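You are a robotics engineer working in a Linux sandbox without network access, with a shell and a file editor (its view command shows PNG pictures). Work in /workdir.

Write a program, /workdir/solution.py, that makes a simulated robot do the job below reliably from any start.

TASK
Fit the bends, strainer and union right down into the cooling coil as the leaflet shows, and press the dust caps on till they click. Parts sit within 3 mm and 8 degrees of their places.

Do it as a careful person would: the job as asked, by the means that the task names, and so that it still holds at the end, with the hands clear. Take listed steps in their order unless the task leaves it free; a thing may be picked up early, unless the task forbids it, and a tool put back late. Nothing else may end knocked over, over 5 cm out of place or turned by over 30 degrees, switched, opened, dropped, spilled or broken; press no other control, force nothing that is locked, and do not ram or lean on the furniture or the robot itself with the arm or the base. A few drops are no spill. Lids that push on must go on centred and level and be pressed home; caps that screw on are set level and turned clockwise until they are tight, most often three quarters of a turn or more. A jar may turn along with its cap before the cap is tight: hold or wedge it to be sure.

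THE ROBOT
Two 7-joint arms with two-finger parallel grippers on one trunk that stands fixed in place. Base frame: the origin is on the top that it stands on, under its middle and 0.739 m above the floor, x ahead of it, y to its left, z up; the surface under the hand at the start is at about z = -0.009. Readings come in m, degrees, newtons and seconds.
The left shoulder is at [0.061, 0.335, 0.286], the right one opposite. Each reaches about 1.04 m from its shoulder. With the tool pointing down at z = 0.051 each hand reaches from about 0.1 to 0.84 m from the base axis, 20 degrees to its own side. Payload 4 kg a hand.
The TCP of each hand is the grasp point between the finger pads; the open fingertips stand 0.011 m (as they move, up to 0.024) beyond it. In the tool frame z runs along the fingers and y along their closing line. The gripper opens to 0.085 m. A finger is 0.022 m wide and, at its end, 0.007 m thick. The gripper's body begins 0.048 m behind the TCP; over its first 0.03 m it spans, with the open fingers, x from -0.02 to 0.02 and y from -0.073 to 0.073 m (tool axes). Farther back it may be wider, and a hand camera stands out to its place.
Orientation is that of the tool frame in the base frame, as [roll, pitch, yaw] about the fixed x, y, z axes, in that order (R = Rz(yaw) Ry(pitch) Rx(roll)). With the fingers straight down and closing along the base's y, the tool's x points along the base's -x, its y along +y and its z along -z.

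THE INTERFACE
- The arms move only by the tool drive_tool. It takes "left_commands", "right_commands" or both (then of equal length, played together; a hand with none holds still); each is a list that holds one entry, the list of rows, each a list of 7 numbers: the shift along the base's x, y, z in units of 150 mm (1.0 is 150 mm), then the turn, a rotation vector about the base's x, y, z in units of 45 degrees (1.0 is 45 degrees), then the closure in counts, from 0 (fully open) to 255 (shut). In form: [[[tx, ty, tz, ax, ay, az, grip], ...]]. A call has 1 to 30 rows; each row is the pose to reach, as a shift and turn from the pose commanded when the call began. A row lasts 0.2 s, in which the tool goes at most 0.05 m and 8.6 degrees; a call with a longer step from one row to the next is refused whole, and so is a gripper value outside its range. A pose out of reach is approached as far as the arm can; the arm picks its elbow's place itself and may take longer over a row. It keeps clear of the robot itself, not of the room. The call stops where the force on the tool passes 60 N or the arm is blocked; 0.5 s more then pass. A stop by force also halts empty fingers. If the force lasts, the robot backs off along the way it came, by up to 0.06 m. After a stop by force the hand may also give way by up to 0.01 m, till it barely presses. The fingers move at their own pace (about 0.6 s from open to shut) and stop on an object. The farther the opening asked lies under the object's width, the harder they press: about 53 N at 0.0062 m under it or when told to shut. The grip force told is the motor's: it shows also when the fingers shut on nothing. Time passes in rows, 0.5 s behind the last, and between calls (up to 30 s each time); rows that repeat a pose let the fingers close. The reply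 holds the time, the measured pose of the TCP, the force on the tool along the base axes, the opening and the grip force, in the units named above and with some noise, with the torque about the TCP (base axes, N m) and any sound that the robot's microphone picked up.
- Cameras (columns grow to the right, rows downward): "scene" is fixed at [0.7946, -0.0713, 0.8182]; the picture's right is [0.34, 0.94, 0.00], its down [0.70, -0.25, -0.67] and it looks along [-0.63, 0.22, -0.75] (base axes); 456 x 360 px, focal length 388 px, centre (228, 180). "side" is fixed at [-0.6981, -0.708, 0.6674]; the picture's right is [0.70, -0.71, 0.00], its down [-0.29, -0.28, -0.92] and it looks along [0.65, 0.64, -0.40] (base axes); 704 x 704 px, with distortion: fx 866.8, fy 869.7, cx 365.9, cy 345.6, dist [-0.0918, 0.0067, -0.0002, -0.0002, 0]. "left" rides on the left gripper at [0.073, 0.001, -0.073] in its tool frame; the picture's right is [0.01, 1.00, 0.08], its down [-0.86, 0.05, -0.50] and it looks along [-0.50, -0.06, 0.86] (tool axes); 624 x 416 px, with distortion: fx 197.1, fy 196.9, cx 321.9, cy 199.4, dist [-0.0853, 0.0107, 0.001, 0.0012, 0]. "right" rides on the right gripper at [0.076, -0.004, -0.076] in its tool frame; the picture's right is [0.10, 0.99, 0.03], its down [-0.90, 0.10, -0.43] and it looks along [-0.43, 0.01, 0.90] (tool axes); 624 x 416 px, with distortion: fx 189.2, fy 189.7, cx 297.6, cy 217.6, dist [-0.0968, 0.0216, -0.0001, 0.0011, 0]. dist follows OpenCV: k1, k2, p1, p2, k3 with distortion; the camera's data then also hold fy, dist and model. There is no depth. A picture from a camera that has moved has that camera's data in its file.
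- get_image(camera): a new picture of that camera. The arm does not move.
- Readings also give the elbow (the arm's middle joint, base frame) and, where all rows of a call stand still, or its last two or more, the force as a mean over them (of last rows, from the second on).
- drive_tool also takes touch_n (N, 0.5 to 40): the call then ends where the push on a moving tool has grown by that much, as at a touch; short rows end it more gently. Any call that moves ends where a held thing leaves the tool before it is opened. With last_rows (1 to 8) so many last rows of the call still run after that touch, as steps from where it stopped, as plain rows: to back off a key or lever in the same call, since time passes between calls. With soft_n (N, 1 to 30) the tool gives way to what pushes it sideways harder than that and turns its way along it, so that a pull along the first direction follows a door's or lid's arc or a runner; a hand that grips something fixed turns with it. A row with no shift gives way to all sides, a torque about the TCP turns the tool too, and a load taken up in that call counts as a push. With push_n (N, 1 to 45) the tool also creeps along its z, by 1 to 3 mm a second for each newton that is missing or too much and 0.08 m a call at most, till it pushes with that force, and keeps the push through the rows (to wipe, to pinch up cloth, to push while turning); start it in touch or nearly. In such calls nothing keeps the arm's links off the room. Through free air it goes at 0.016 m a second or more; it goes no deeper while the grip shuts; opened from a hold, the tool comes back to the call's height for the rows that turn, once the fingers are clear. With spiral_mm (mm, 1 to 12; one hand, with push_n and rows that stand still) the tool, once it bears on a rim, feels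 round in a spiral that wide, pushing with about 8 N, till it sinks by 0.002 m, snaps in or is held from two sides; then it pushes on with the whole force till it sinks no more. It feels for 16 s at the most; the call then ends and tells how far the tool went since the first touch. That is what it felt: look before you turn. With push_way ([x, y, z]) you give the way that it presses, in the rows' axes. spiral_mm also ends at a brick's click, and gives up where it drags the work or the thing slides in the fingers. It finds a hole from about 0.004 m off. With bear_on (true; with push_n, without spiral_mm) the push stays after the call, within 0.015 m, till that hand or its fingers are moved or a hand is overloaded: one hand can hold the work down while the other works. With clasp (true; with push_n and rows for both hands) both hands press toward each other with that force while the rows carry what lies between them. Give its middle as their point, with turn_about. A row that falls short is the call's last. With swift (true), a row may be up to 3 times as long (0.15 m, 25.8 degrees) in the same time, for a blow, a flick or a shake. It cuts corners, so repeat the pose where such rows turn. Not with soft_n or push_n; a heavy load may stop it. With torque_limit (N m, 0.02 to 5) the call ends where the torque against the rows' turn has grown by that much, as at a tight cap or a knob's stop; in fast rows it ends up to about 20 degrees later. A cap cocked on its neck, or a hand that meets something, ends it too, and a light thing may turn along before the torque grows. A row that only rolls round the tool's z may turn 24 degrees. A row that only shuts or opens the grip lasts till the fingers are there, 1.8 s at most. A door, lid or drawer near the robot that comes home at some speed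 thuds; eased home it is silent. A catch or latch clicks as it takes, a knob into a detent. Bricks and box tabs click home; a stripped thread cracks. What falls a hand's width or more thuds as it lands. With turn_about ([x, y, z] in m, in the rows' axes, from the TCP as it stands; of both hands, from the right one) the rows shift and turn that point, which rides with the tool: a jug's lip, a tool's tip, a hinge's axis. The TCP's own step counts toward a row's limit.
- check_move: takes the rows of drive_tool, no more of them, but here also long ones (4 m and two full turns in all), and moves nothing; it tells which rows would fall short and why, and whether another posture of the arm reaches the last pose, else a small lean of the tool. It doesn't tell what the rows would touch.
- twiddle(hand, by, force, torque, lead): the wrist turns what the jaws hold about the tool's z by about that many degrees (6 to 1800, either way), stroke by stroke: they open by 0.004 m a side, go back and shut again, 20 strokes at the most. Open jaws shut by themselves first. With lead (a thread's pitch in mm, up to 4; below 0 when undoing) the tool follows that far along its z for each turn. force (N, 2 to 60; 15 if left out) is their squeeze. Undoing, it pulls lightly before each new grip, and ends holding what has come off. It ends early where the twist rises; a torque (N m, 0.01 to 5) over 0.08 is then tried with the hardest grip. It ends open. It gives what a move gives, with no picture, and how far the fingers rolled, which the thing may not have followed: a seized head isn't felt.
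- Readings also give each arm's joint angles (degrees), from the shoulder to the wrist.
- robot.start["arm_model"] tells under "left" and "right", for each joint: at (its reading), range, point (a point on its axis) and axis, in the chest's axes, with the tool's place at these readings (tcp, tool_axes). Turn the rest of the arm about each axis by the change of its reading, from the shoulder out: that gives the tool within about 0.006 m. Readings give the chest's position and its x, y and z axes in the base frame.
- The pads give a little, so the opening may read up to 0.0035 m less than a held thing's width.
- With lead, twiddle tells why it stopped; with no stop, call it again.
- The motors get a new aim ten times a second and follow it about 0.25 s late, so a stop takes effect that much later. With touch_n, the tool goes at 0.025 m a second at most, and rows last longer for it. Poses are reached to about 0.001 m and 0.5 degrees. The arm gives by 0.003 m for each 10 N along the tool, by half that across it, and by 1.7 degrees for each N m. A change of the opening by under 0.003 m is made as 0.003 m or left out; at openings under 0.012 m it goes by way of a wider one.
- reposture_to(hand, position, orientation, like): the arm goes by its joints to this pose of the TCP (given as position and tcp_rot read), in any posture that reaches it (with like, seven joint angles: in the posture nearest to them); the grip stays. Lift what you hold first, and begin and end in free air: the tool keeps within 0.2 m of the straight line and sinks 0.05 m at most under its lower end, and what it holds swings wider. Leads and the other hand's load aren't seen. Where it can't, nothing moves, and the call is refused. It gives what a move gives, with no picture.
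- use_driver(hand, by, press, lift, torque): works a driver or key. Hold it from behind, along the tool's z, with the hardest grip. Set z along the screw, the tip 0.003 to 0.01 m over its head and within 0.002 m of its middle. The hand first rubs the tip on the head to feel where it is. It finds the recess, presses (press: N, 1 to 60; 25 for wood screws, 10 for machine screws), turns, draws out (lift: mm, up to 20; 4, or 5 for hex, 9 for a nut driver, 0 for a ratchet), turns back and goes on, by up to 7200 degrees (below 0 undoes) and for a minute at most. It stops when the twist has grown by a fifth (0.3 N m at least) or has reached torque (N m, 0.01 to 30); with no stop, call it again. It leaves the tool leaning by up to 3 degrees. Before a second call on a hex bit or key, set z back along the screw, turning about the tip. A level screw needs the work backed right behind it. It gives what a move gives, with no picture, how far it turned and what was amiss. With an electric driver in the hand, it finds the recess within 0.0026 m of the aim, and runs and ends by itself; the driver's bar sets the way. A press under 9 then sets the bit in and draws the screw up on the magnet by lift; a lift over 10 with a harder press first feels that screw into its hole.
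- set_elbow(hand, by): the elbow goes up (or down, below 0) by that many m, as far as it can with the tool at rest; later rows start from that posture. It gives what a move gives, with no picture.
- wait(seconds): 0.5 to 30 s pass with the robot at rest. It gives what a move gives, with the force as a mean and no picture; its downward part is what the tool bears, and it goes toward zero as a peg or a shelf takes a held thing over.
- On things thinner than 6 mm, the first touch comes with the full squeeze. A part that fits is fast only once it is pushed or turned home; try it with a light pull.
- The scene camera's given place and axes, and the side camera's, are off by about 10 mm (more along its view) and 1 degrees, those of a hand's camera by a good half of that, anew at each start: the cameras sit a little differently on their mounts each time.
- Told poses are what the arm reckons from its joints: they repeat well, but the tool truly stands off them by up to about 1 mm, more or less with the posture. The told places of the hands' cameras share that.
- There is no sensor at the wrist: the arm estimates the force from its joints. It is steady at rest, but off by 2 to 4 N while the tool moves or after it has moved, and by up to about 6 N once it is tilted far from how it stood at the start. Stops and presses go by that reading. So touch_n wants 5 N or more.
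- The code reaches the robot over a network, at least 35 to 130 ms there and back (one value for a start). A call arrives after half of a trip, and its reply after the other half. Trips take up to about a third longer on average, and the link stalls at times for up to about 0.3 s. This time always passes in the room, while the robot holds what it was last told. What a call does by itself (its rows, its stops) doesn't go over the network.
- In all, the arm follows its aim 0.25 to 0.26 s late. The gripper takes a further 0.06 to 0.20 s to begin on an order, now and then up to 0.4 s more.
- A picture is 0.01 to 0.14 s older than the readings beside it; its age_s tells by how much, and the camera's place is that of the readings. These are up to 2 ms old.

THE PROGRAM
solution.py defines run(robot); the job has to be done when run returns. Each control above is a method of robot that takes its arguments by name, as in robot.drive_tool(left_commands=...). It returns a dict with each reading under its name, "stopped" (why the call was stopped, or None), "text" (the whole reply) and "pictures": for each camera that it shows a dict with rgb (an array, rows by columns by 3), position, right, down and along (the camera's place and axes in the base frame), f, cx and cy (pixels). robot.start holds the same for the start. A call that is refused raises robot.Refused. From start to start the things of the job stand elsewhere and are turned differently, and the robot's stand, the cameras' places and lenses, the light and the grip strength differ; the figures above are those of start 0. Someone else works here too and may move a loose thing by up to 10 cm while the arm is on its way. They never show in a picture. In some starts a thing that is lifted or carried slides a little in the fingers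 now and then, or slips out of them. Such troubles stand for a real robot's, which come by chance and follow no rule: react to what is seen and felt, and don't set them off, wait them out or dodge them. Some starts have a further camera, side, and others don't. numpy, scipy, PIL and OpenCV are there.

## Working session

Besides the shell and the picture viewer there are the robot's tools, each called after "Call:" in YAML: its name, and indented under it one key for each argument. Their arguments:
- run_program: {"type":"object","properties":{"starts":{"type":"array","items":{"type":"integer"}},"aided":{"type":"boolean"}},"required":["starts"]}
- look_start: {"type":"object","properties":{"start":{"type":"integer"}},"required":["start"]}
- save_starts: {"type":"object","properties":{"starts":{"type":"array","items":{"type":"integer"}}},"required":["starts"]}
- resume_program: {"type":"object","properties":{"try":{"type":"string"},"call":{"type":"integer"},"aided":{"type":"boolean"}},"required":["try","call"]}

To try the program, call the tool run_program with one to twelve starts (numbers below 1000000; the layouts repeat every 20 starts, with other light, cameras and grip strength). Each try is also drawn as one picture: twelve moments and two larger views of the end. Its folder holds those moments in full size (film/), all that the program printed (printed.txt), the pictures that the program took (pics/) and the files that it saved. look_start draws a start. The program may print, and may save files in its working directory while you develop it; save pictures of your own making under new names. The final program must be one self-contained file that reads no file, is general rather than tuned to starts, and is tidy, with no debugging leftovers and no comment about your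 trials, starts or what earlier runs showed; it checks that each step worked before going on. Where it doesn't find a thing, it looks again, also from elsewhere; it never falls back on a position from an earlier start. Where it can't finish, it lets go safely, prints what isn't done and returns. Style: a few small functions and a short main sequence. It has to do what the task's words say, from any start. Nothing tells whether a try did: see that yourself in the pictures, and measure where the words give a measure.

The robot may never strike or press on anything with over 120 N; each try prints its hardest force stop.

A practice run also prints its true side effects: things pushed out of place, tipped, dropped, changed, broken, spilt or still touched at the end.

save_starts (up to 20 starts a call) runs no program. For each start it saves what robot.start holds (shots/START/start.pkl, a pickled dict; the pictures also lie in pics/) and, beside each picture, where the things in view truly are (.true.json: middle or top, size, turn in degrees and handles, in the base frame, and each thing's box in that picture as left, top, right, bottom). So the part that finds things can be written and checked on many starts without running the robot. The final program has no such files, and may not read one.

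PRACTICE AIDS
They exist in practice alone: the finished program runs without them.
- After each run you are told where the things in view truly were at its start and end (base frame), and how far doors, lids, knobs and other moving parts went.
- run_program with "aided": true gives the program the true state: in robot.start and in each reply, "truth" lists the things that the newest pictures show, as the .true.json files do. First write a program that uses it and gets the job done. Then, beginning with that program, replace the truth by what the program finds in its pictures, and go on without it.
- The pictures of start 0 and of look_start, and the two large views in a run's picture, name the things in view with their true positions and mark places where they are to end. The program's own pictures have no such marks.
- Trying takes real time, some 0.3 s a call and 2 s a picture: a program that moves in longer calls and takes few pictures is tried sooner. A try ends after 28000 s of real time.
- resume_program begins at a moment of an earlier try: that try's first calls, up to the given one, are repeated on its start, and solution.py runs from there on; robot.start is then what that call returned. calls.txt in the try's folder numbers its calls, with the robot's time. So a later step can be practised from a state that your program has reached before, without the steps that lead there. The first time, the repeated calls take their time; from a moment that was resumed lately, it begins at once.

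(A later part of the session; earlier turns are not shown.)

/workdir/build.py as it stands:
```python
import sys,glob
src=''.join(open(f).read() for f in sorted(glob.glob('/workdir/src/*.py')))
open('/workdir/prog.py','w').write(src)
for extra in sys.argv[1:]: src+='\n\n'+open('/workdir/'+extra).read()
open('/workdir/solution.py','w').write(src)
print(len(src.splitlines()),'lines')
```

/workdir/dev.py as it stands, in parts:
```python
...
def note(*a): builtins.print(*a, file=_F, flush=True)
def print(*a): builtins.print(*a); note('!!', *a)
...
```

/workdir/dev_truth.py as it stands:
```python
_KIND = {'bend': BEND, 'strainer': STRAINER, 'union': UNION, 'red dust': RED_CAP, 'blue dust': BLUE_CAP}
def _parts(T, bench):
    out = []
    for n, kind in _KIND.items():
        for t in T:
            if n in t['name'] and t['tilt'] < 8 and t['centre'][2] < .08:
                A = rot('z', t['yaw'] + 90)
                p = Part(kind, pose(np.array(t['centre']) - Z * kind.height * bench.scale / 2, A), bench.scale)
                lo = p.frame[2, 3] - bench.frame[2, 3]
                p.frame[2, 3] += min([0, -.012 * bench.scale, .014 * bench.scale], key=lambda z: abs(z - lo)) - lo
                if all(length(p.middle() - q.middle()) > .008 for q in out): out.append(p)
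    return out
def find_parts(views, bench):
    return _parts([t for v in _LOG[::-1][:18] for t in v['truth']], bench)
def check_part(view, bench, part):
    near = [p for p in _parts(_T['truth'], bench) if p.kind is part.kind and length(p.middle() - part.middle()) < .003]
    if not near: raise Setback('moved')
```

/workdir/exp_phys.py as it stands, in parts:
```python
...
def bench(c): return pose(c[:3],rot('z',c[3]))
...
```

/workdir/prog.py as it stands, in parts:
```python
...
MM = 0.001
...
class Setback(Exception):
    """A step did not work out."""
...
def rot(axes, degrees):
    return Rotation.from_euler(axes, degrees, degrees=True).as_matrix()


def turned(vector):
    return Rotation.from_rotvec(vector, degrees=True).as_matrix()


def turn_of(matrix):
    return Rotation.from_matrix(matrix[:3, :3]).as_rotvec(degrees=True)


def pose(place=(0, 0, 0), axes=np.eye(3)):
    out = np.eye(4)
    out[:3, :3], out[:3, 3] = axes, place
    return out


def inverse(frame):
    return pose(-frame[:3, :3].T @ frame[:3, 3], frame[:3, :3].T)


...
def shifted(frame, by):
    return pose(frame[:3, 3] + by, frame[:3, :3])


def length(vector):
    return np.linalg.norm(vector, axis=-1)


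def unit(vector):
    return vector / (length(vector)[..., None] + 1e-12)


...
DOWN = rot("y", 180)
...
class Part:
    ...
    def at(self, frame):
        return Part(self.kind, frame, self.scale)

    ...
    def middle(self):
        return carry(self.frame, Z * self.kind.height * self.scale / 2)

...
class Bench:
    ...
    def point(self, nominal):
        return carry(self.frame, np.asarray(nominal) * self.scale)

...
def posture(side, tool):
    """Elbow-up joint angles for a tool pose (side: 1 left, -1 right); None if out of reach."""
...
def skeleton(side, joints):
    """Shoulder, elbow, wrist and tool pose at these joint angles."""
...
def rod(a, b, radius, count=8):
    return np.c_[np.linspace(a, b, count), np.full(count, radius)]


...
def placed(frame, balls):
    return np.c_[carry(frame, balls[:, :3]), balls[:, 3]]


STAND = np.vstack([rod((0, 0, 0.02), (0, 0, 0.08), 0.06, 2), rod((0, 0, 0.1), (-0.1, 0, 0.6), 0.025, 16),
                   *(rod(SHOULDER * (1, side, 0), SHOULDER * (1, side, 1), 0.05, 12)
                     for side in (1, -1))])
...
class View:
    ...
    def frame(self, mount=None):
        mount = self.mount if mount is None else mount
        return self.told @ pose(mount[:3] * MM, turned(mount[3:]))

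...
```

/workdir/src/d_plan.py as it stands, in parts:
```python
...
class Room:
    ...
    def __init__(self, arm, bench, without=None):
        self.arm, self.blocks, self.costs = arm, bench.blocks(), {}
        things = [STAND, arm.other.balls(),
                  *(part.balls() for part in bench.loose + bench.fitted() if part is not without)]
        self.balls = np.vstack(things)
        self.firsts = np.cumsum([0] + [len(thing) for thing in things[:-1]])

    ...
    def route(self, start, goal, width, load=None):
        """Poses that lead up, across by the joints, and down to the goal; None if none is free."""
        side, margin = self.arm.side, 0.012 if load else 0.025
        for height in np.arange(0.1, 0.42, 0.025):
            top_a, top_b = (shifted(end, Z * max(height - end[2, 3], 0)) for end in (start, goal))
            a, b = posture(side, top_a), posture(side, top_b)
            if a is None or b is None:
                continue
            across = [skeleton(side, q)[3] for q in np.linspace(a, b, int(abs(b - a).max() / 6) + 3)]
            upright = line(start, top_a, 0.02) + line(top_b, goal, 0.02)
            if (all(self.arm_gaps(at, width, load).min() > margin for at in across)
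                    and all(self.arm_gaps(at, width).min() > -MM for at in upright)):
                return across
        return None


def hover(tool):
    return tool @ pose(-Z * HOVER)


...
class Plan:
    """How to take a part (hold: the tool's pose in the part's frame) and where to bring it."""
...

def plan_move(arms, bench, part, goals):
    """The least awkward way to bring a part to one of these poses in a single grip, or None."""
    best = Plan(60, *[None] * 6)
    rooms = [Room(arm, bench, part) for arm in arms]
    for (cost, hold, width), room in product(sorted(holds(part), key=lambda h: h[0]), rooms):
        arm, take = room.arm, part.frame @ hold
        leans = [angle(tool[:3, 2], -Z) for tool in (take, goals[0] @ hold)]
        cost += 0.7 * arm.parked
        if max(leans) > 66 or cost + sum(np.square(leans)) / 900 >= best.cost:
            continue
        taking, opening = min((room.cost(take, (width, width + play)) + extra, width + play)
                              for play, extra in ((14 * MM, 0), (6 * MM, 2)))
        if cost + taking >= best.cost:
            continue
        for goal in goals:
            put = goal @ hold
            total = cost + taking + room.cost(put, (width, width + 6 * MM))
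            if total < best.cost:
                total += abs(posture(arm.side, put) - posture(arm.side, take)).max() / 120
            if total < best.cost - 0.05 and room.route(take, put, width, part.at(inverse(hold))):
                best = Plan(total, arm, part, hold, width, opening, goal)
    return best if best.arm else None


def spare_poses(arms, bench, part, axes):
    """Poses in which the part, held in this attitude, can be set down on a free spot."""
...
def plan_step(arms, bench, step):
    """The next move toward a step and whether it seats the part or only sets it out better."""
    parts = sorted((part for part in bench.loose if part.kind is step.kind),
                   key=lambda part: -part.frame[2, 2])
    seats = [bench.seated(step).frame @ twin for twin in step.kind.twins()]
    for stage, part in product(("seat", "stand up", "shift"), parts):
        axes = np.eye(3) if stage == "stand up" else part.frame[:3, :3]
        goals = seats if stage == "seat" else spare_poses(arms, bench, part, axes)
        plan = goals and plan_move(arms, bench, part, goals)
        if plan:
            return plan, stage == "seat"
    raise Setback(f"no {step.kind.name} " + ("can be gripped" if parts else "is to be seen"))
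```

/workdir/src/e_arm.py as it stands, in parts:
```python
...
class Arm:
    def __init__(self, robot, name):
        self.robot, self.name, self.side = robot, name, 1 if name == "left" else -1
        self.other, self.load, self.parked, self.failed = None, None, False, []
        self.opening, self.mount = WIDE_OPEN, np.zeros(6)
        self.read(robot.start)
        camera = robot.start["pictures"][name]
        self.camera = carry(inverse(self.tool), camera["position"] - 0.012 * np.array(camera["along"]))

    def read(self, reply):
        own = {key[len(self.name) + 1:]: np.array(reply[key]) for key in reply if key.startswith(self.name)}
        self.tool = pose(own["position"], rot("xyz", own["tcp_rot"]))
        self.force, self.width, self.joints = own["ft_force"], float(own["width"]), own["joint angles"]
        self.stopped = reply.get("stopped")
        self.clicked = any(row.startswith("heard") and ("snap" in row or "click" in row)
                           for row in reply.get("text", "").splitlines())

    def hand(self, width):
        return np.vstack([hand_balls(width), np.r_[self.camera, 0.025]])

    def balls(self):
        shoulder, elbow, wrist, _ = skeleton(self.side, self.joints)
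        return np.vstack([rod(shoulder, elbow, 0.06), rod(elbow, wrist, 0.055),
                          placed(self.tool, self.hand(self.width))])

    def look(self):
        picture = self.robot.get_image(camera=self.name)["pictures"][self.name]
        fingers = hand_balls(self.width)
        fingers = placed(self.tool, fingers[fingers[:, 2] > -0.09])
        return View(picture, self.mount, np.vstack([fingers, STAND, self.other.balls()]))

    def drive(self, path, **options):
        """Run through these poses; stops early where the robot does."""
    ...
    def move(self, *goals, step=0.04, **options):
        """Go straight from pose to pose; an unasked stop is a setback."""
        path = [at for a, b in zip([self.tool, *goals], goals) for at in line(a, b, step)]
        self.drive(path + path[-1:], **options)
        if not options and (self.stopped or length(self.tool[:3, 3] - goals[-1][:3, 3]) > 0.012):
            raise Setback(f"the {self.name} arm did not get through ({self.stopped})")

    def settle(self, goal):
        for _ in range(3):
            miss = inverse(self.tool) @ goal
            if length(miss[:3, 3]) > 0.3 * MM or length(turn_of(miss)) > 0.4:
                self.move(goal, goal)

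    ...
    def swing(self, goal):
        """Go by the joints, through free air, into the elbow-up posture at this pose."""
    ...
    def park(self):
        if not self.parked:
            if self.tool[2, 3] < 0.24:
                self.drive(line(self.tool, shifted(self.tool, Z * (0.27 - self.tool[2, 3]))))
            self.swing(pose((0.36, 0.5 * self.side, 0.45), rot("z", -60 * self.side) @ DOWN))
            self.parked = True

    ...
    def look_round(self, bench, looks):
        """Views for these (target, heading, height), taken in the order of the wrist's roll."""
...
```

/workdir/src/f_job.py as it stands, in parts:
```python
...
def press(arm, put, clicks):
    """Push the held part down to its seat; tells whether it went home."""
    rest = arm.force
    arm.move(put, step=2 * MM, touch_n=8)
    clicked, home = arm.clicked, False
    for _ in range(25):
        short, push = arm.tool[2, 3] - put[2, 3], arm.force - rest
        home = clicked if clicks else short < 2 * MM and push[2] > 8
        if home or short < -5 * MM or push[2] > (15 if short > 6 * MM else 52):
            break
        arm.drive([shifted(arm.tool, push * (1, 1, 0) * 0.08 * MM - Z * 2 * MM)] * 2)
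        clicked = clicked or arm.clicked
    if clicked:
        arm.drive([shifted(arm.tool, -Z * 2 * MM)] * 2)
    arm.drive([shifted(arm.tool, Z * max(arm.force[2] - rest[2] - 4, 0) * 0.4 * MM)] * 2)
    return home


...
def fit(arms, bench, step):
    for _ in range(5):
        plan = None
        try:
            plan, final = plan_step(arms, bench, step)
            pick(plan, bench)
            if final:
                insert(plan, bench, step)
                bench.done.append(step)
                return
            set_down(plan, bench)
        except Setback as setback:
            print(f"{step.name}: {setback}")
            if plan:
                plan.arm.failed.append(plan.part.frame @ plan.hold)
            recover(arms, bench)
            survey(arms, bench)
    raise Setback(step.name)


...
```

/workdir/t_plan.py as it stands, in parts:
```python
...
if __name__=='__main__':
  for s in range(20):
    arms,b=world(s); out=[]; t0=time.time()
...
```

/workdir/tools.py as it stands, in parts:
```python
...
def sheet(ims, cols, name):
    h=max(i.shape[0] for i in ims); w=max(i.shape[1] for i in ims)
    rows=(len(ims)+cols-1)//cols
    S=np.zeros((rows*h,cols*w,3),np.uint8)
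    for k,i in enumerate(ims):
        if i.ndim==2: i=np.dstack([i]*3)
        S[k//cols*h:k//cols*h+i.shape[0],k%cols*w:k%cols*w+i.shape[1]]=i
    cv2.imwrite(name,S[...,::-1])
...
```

View /workdir/runs/008_start8/film.png

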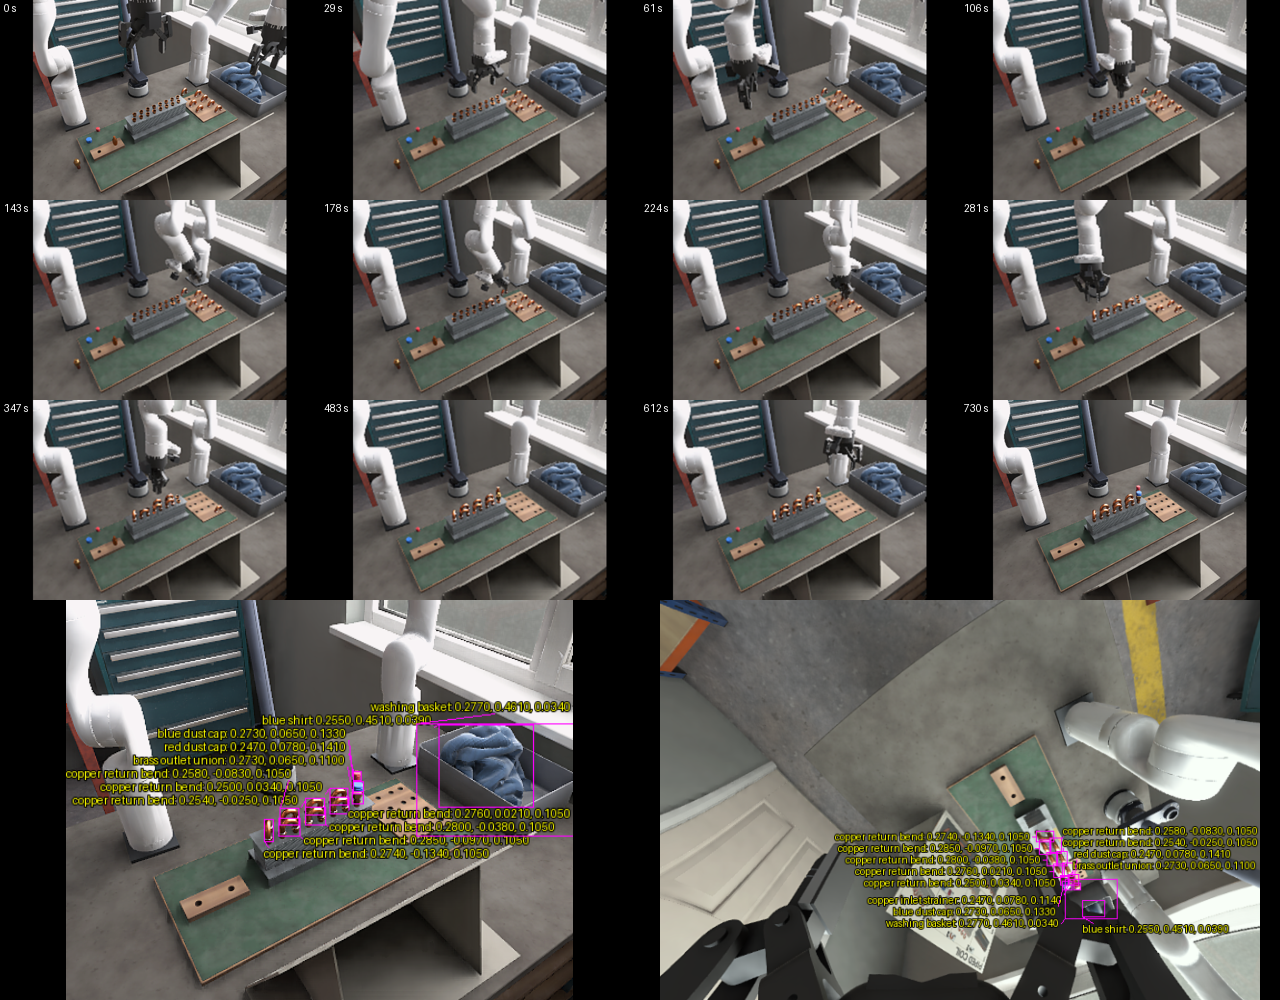

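```bash
cd /workdir && cat >> tools.py <<'EOF'
def log(run,s): return pickle.load(open(f'/workdir/runs/{run:03d}_start{s}/log.pkl','rb'))
EOF
python3 -c "
from tools import *
D=log(8,2); V=D['views']
P=[v for v in V if v['who']=='fit.pick']
print([t['name'] for t in P[8]['truth']])
sheet([v['picture']['rgb'] for v in P[:3]+P[6:9]]+[v['picture']['rgb'] for v in V if v['who']=='fit.insert'][:6],3,'v/a.png')
sheet([v['picture']['rgb'] for v in V if v['who'].startswith('view_half')],3,'v/b.png')
"; grep -A14 "PLAN union" runs/008_start2/out.txt | head -16 | cut -c1-200; grep -A42 "PLAN blue" runs/008_start8/out.txt | cut -c1-220; ls runs/008_start2; du -sh runs/008_start2; df -h . | tail -1
```

```text
[]
PLAN union right final cost 2.1 lean 15 15 [ 0.267  -0.201   0.0251] w 0.0191 0.5s
  #266 490.6 r fit.pick.set_fingers.drive [230.4 -50.6 168.9] f [ 0.6 -1.4 -0.7] w 0.0328 q [ 60  14   2 120   0  47 120] 
  #267 491.5 r fit.pick.travel.move.drive [230.2 -50.7 175.1] f [ 0.2 -2.5 -1.9] w 0.0328 q [ 60  13   2 119   0  48 120] 
  #268 500.8 r fit.pick.travel.swing [ 278.6 -214.2  174.7] f [ 1.1 -1.3  1.6] w 0.0328 q [ 11   8   0 129 -17  52 -50] 
  #269 502.0 r fit.pick.travel.move.drive [ 278.3 -215.3   97.5] f [-0.6 -1.  -2.6] w 0.0328 q [ 10  20  -2 135 -23  35 -42] 
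  #270 picture 56 fit.pick
!! union: moved
  #271 503.6 r fit.recover.let_go.set_fingers.drive [ 278.3 -215.3   97.6] f [-0.8 -0.7 -2.2] w 0.0396 q [ 10  20  -2 135 -23  35 -42] 
  #272 504.9 r fit.recover.let_go.move.drive [ 287.  -224.9  146.3] f [ 0.3 -0.8 -1. ] w 0.0396 q [  9  13   1 130 -18  47 -45] 
  #273 506.6 r fit.survey.view_half.look_round.set_fingers.drive [ 287.  -224.8  146.1] f [ 0.4 -1.1 -1. ] w 0.0851 q [  9  13   1 130 -18  46 -45] 
  #274 512.0 r fit.survey.view_half.look_round.look_at.travel.swing [ 221.9 -277.8  241.1] f [1.3 0.  0. ] w 0.0851 q [  14  -15   -2  132   -1   64 -136] 
  #275 picture 57 fit.survey.view_half.look_round.look_at
  #276 516.0 r fit.survey.view_half.look_round.look_at.travel.swing [ 274.1 -277.4  241.1] f [-0.8 -1.9 -1.2] w 0.0851 q [ 15  -8   1 126   0  61 -74] 
  #277 picture 58 fit.survey.view_half.look_round.look_at
  #278 519.4 r fit.survey.view_half.look_round.look_at.travel.swing [ 300.3 -232.2  241.1] f [ 1.2 -3.6  0.2] w 0.0851 q [ 22  -2   0 122   0  60 -22] 
--
PLAN blue cap on the union left final cost 5.4 lean 0 0 [ 0.225  -0.312   0.0099] w 0.0211 1.4s
  #379 670.5 l fit.pick.set_fingers.drive [246.   79.2 206.7] f [ 0.3 -0.8 -0.7] w 0.0351 q [ 52   8   0 118   0  54 -26] 
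  #380 680.6 l fit.pick.travel.swing [ 225.1 -312.4   99.6] f [-0.2  1.1  1.2] w 0.0351 q [ 75  60   0  47   0  73 160] 
  #381 681.6 l fit.pick.travel.move.drive [ 224.9 -311.8   80.8] f [-0.5  0.7  0.6] w 0.0351 q [ 75  60   0  49   0  71 160] 
  #382 picture 77 fit.pick
  #383 682.8 l fit.pick.settle.move.drive [ 225.  -311.6   53.4] f [-0.9  0.8  0. ] w 0.0351 q [ 75  62  -1  50   1  67 160] 
  #384 683.9 l fit.pick.settle.move.drive [ 225.  -311.6   54.8] f [0.  0.7 0.3] w 0.0351 q [ 75  62  -1  50   1  68 160] 
  #385 685.1 l fit.pick.settle.move.drive [ 224.9 -312.1   55.1] f [-0.8 -0.3 -0.3] w 0.0351 q [ 75  62  -1  50   1  68 160] 
  #386 687.1 l fit.pick.move.drive [ 225.  -312.2   29. ] f [-1.7  2.   2.4] w 0.0351 q [ 75  64  -1  51   1  65 160] 
  #387 688.2 l fit.pick.settle.move.drive [ 225.  -312.1   29.8] f [-0.6  1.8  1.1] w 0.0351 q [ 75  64  -1  52   1  64 160] 
  #388 689.4 l fit.pick.settle.move.drive [ 224.9 -312.2   29.8] f [-1.3  0.1  1.4] w 0.0351 q [ 75  64  -1  51   1  65 160] 
  #389 690.5 l fit.pick.settle.move.drive [ 225.1 -312.    29.5] f [-2.9  1.1  1. ] w 0.0351 q [ 75  64  -1  50   1  66 160] 
  #390 692.1 l fit.pick.set_fingers.drive [ 225.1 -312.    29.6] f [-2.6  1.2  1.2] w 0.0207 q [ 75  64  -1  50   1  66 160] 
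  #391 693.4 l fit.pick.move.drive [ 225.5 -312.1   54.5] f [-1.7  0.5 -1. ] w 0.0207 q [ 75  62  -2  50   1  68 160] 
  #392 698.3 l fit.insert.travel.move.drive [272.8  66.4 172.9] f [-1.  -0.3  0.5] w 0.0207 q [ 56  14   6 118  -2  48 158] 
  #393 picture 78 fit.insert
  #394 699.5 l fit.insert.settle.move.drive [272.9  66.3 166.1] f [-1.6  1.3  0.4] w 0.0207 q [ 56  15   6 118  -2  46 158] 
  #395 700.7 l fit.insert.settle.move.drive [272.8  66.2 165.1] f [-1.1  1.4  0.3] w 0.0207 q [ 56  15   6 119  -2  46 158] 
  #396 701.9 l fit.insert.settle.move.drive [273.9  65.6 164.8] f [-1.5  1.1  1.3] w 0.0207 q [ 55  16   6 118  -2  47 158] 
  #397 704.0 l fit.insert.press.move.drive [273.2  66.  153.1] f [-1.2 -2.3  3.4] w 0.0207 q [ 55  16   6 120  -2  44 158] 
  #398 705.0 l fit.insert.press.drive [273.4  65.7 153. ] f [-1.1 -2.   5.9] w 0.0207 q [ 55  17   6 120  -2  44 158] 
  #399 705.9 l fit.insert.press.drive [273.6  65.2 152.8] f [-1.9 -1.3 10.9] w 0.0207 q [ 55  17   5 120  -2  44 158] 
  #400 706.9 l fit.insert.press.drive [273.6  64.8 152.7] f [-1.7 -1.  15.5] w 0.0207 q [ 55  17   5 120  -2  44 158] 
  #401 707.9 l fit.insert.press.drive [273.7  64.3 152.7] f [-1.9  0.  19.8] w 0.0207 q [ 55  17   5 120  -2  44 158] 
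  #402 708.8 l fit.insert.press.drive [274.5  63.8 152.3] f [-2.   0.7 23.6] w 0.0207 q [ 55  17   5 120  -2  43 158] 
  #403 709.8 l fit.insert.press.drive [275.1  63.5 152.3] f [-1.7  1.6 28. ] w 0.0207 q [ 55  17   5 120  -2  43 158] 
  #404 710.7 l fit.insert.press.drive [274.7  63.8 151.4] f [-1.3  2.5 29.4] w 0.0207 q [ 55  17   5 120  -2  43 158] ['heard: snap']
  #405 711.7 l fit.insert.press.drive [274.9  63.5 150.5] f [-1.4  3.7 31.5] w 0.0204 q [ 55  17   5 120  -2  43 158] 
  #406 712.6 l fit.insert.press.drive [274.2  63.6 150.5] f [ 1.4 -0.2  7.4] w 0.0204 q [ 55  17   5 120  -2  43 157] 
  #407 714.6 l fit.insert.let_go.set_fingers.drive [274.3  63.7 150.5] f [-1.1  0.4  1.6] w 0.0276 q [ 55  17   5 120  -2  43 157] 
  #408 716.0 l fit.insert.let_go.move.drive [271.7  65.5 197.3] f [-1.   1.2 -0.1] w 0.0276 q [ 55  12   4 116  -1  52 156] 
  #409 picture 79 fit.insert
  #410 717.0 l park.drive [271.8  66.  269.9] f [-0.6  0.3 -0.4] w 0.0276 q [ 54   6   3 107   0  66 156] 
  #411 730.1 l park.swing [360.1 499.8 450. ] f [-1.1 -1.1 -1.1] w 0.0276 q [-22   5   9  76  -1 100 -89] 
END real 722 s
calls.txt
film
film.png
log.pkl
out.txt
pics
printed.txt
solution.py
139M	runs/008_start2
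/dev/vda        252G  2.3G   79G   3% /
```

View /workdir/v/a.png

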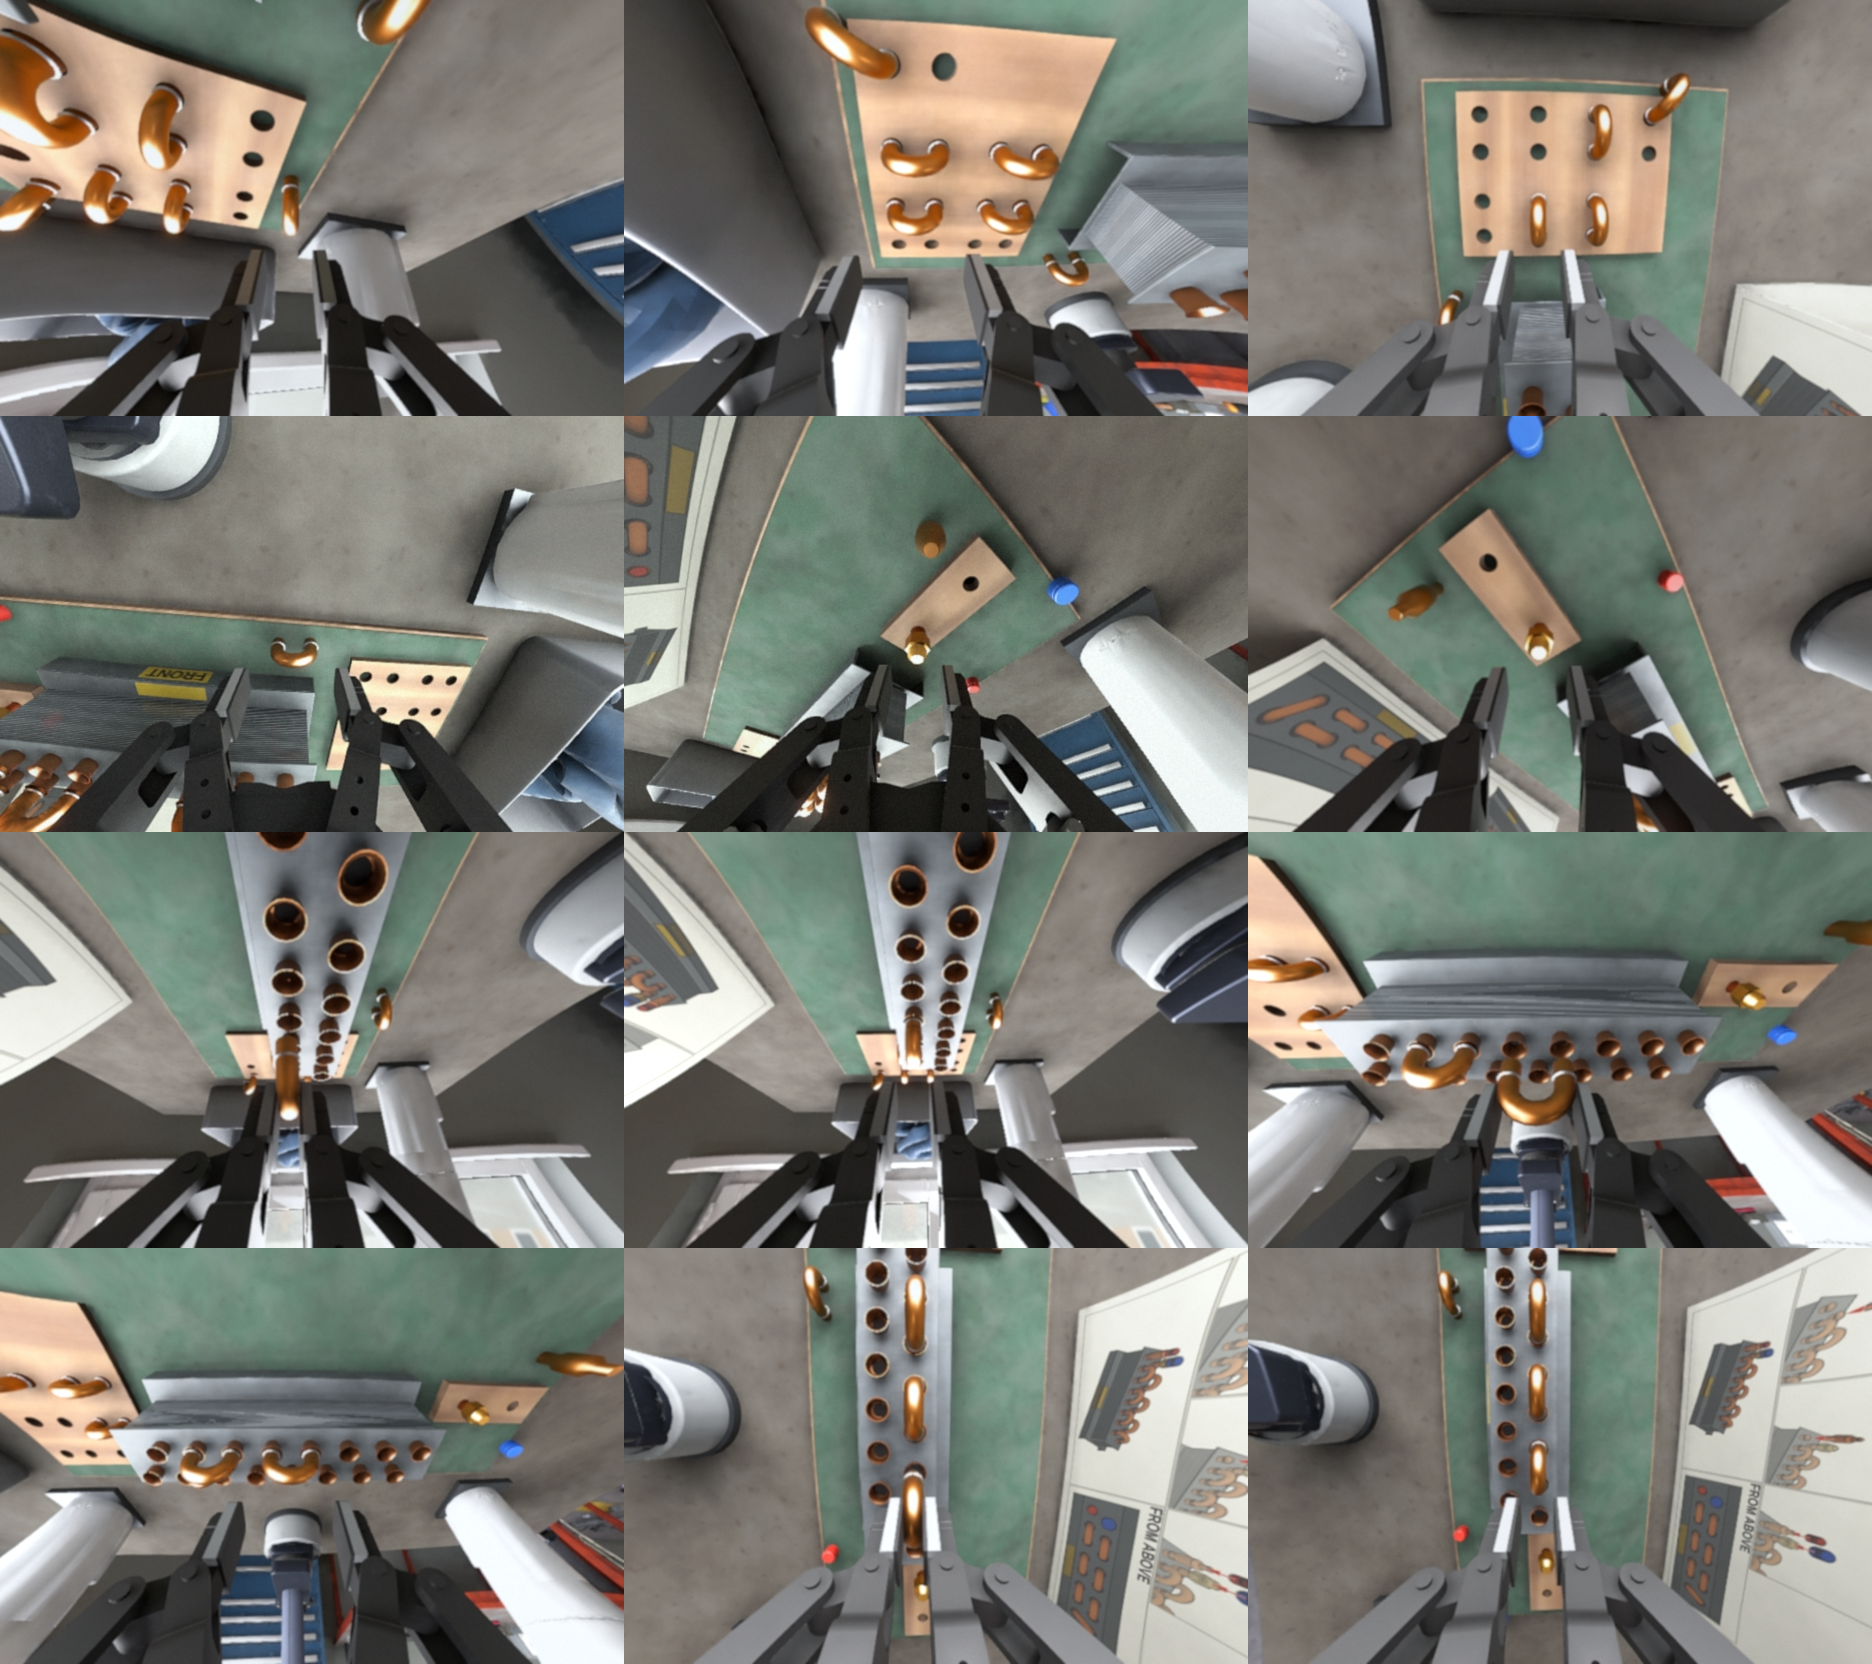

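View /workdir/v/b.png

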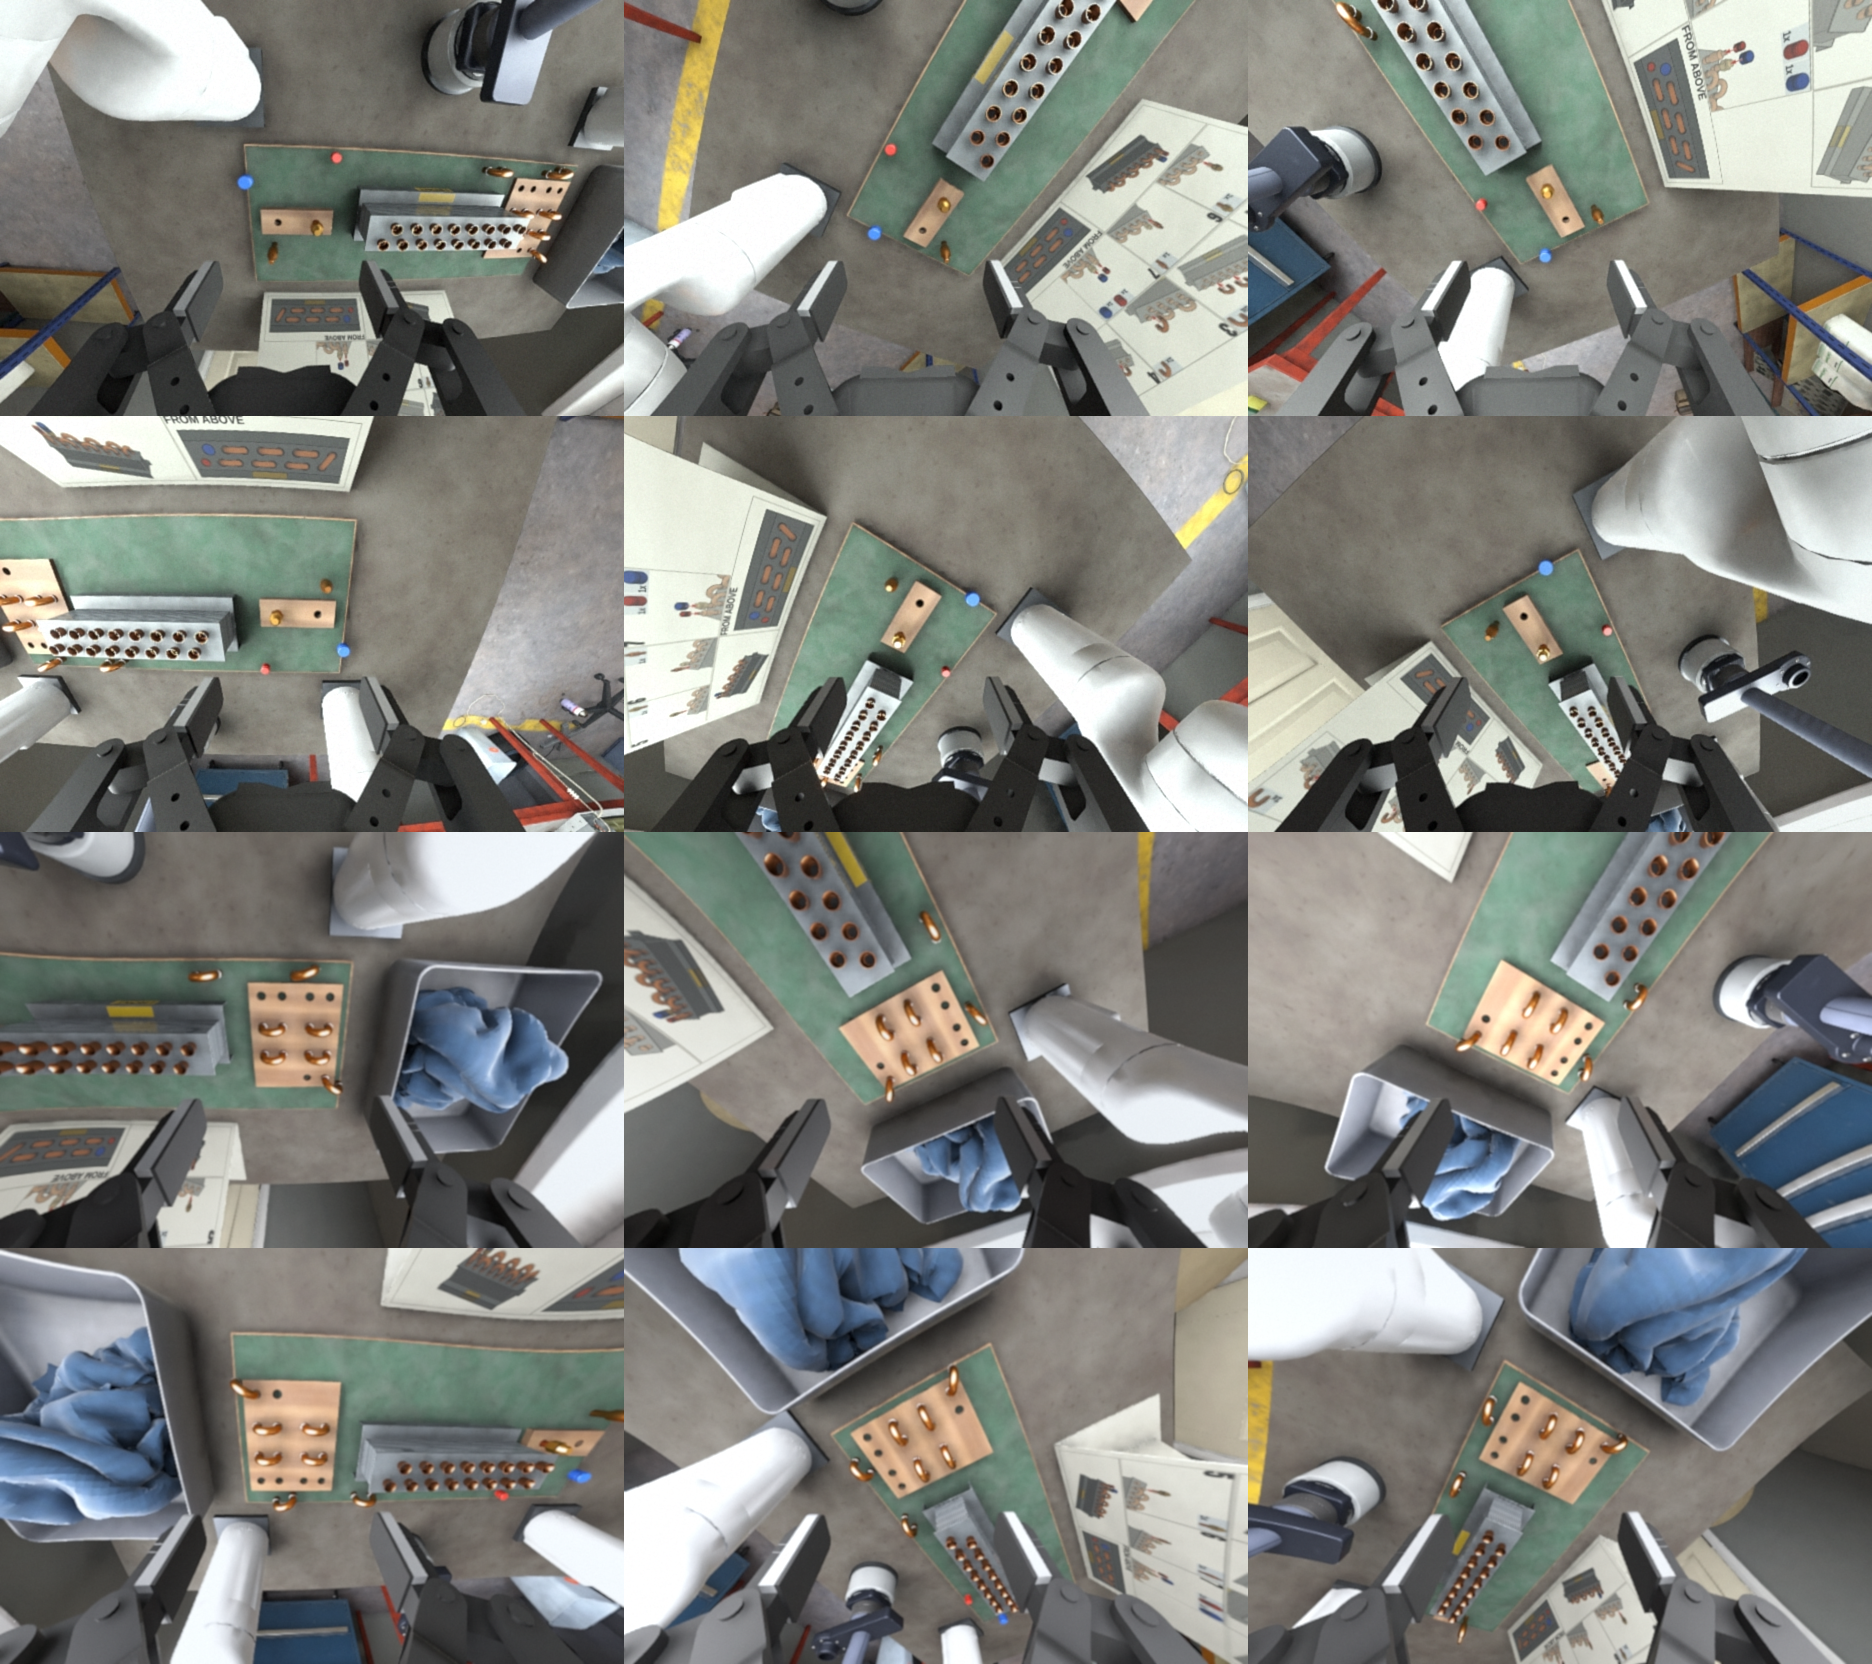

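```bash
cd /workdir && cat > ed.py <<'EOF'
def sub(f,a,b):
    f='/workdir/'+f; s=open(f).read(); assert s.count(a)==1,(f,s.count(a),a); open(f,'w').write(s.replace(a,b))
EOF
python3 - <<'EOF'
from ed import sub
sub('src/d_plan.py',"things = [STAND, arm.other.balls(),","things = [STAND, arm.other.parked_balls(),")
sub('src/e_arm.py','''    def balls(self):
        shoulder, elbow, wrist, _ = skeleton(self.side, self.joints)
        return np.vstack([rod(shoulder, elbow, 0.06), rod(elbow, wrist, 0.055),
                          placed(self.tool, self.hand(self.width))])''','''    def parked_balls(self):
        shoulder, elbow, wrist, tool = skeleton(self.side, posture(self.side, self.rest))
        return np.vstack([rod(shoulder, elbow, 0.06), rod(elbow, wrist, 0.055),
                          rod(wrist, tool[:3, 3], 0.08)])''')
sub('src/e_arm.py',"np.vstack([fingers, STAND, self.other.balls()])","np.vstack([fingers, STAND, self.other.parked_balls()])")
sub('src/e_arm.py','''            self.swing(pose((0.36, 0.5 * self.side, 0.45), rot("z", -60 * self.side) @ DOWN))''','''            self.swing(self.rest)''')
sub('src/e_arm.py','''        self.read(robot.start)
''','''        self.rest = pose((0.36, 0.5 * self.side, 0.45), rot("z", -60 * self.side) @ DOWN)
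        self.read(robot.start)
''')
sub('src/e_arm.py','''        for _ in range(3):
            miss = inverse(self.tool) @ goal
            if length(miss[:3, 3]) > 0.3 * MM or length(turn_of(miss)) > 0.4:
                self.move(goal, goal)''','''        """Go to a pose and work off what the arm misses it by."""
        for gain in (1, 0.7, 0.5):
            miss = inverse(self.tool) @ goal
            if length(miss[:3, 3]) > 0.6 * MM or length(turn_of(miss)) > 0.6:
                self.move(self.tool @ pose(miss[:3, 3] * gain, turned(turn_of(miss) * gain)), step=0.015)''')
sub('src/d_plan.py','''            if total < best.cost - 0.05 and room.route(take, put, width, part.at(inverse(hold))):
''','''            if (total < best.cost - 0.2 and room.route(take, put, width, part.at(inverse(hold)))
                    and room.route(arm.tool, hover(take), opening)):
''')
sub('src/d_plan.py','''def plan_move(arms, bench, part, goals):
    """The least awkward way to bring a part to one of these poses in a single grip, or None."""
    best = Plan(60, *[None] * 6)
''','''def better_plan(best, arms, bench, part, goals):
    """The least awkward way to bring a part to one of these poses in one grip, if it beats best."""
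''')
sub('src/d_plan.py','''    return best if best.arm else None
''','''    return best
''')
sub('src/d_plan.py','''    parts = sorted((part for part in bench.loose if part.kind is step.kind),
                   key=lambda part: -part.frame[2, 2])
''','''    parts = [part for part in bench.loose if part.kind is step.kind]
''')
sub('src/d_plan.py','''    for stage, part in product(("seat", "stand up", "shift"), parts):
        axes = np.eye(3) if stage == "stand up" else part.frame[:3, :3]
        goals = seats if stage == "seat" else spare_poses(arms, bench, part, axes)
        plan = goals and plan_move(arms, bench, part, goals)
        if plan:
''','''    plan = Plan(60, *[None] * 6)
    for stage in ("seat", "stand up", "shift"):
        for part in parts:
            axes = np.eye(3) if stage == "stand up" else part.frame[:3, :3]
            goals = seats if stage == "seat" else spare_poses(arms, bench, part, axes)
            plan = better_plan(plan, arms, bench, part, goals) if goals else plan
        if plan.arm:
''')
sub('src/d_plan.py','''        side, margin = self.arm.side, 0.012 if load else 0.025
        for height in np.arange(0.1, 0.42, 0.025):
            top_a, top_b = (shifted(end, Z * max(height - end[2, 3], 0)) for end in (start, goal))
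''','''        side, margin = self.arm.side, 0.012 if load else 0.025
        for inward, height in product((0, 0.03, 0.06), np.arange(0.1, 0.42, 0.025)):
            top_a, top_b = (shifted(end, Z * max(height - end[2, 3], 0)
                                    + unit((self.middle - end[:3, 3]) * (1, 1, 0)) * inward)
                            for end in (start, goal))
''')
sub('src/d_plan.py','''        self.balls = np.vstack(things)
''','''        self.balls, self.middle = np.vstack(things), bench.point((0.05, 0, 0))
''')
sub('src/f_job.py','''    clicked, home = arm.clicked, False
''','''    clicked, home, entry = arm.clicked, False, arm.tool[:3, 3]
''')
sub('src/f_job.py','''        arm.drive([shifted(arm.tool, push * (1, 1, 0) * 0.08 * MM - Z * 2 * MM)] * 2)
''','''        aside = (0.6 * (entry - arm.tool[:3, 3]) + push * 0.05 * MM) * (1, 1, 0)
        arm.drive([shifted(arm.tool, aside - Z * 2.5 * MM)] * 2)
''')
sub('dev_truth.py','''    near = [p for p in _parts(_T['truth'], bench) if p.kind is part.kind and length(p.middle() - part.middle()) < .003]
    if not near: raise Setback('moved')
''','''    pass
_fit = fit
_seen = []
def fit(arms, bench, step):
    for t in [t for v in _LOG[::-1][:18] for t in v['truth']]:
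        c = np.array(t['centre'])
        if (t.get('tilt') or 0) > 8 and all(length(c - q) > .01 for q in _seen):
            _seen.append(c); note('CLOSE', t)
            arms[int(c[1] > 0)].look_round(bench, [(c, h, .13) for h in (45, 135, 225, 315)])
    if any(p.kind is step.kind for p in bench.loose):
        try: _fit(arms, bench, step)
        except Setback: print('SKIP', step.name)
''')
sub('src/f_job.py','for _ in range(5):','for _ in range(2):')
EOF
python3 build.py dev.py dev_truth.py; sed -i 's/for s in range(20):/for s in map(int,sys.argv[1:]) if sys.argv[1:] else range(20):/' t_plan.py; python3 t_plan.py 0 2 8
```

```text
972 lines
0 11s r1/0,0 r1/0,0 r1/0,0 r2/0,0 r2/0,0 r2/0,0 r*20/45,45 r2/0,0 l2/0,0 l2/0,0 l5/0,0 l5/0,0
2 13s r1/0,0 r1/0,0 r1/0,0 r2/0,0 r2/0,0 l3/0,0 r9/0,0 l2/0,0 l2/0,0 l5/0,0 l5/0,0
8 9s r1/0,0 r1/0,0 r1/0,0 r2/0,0 r2/0,0 r2/0,0 r2/0,0 r1/0,0 r2/0,0 l6/0,0 l5/0,0
```

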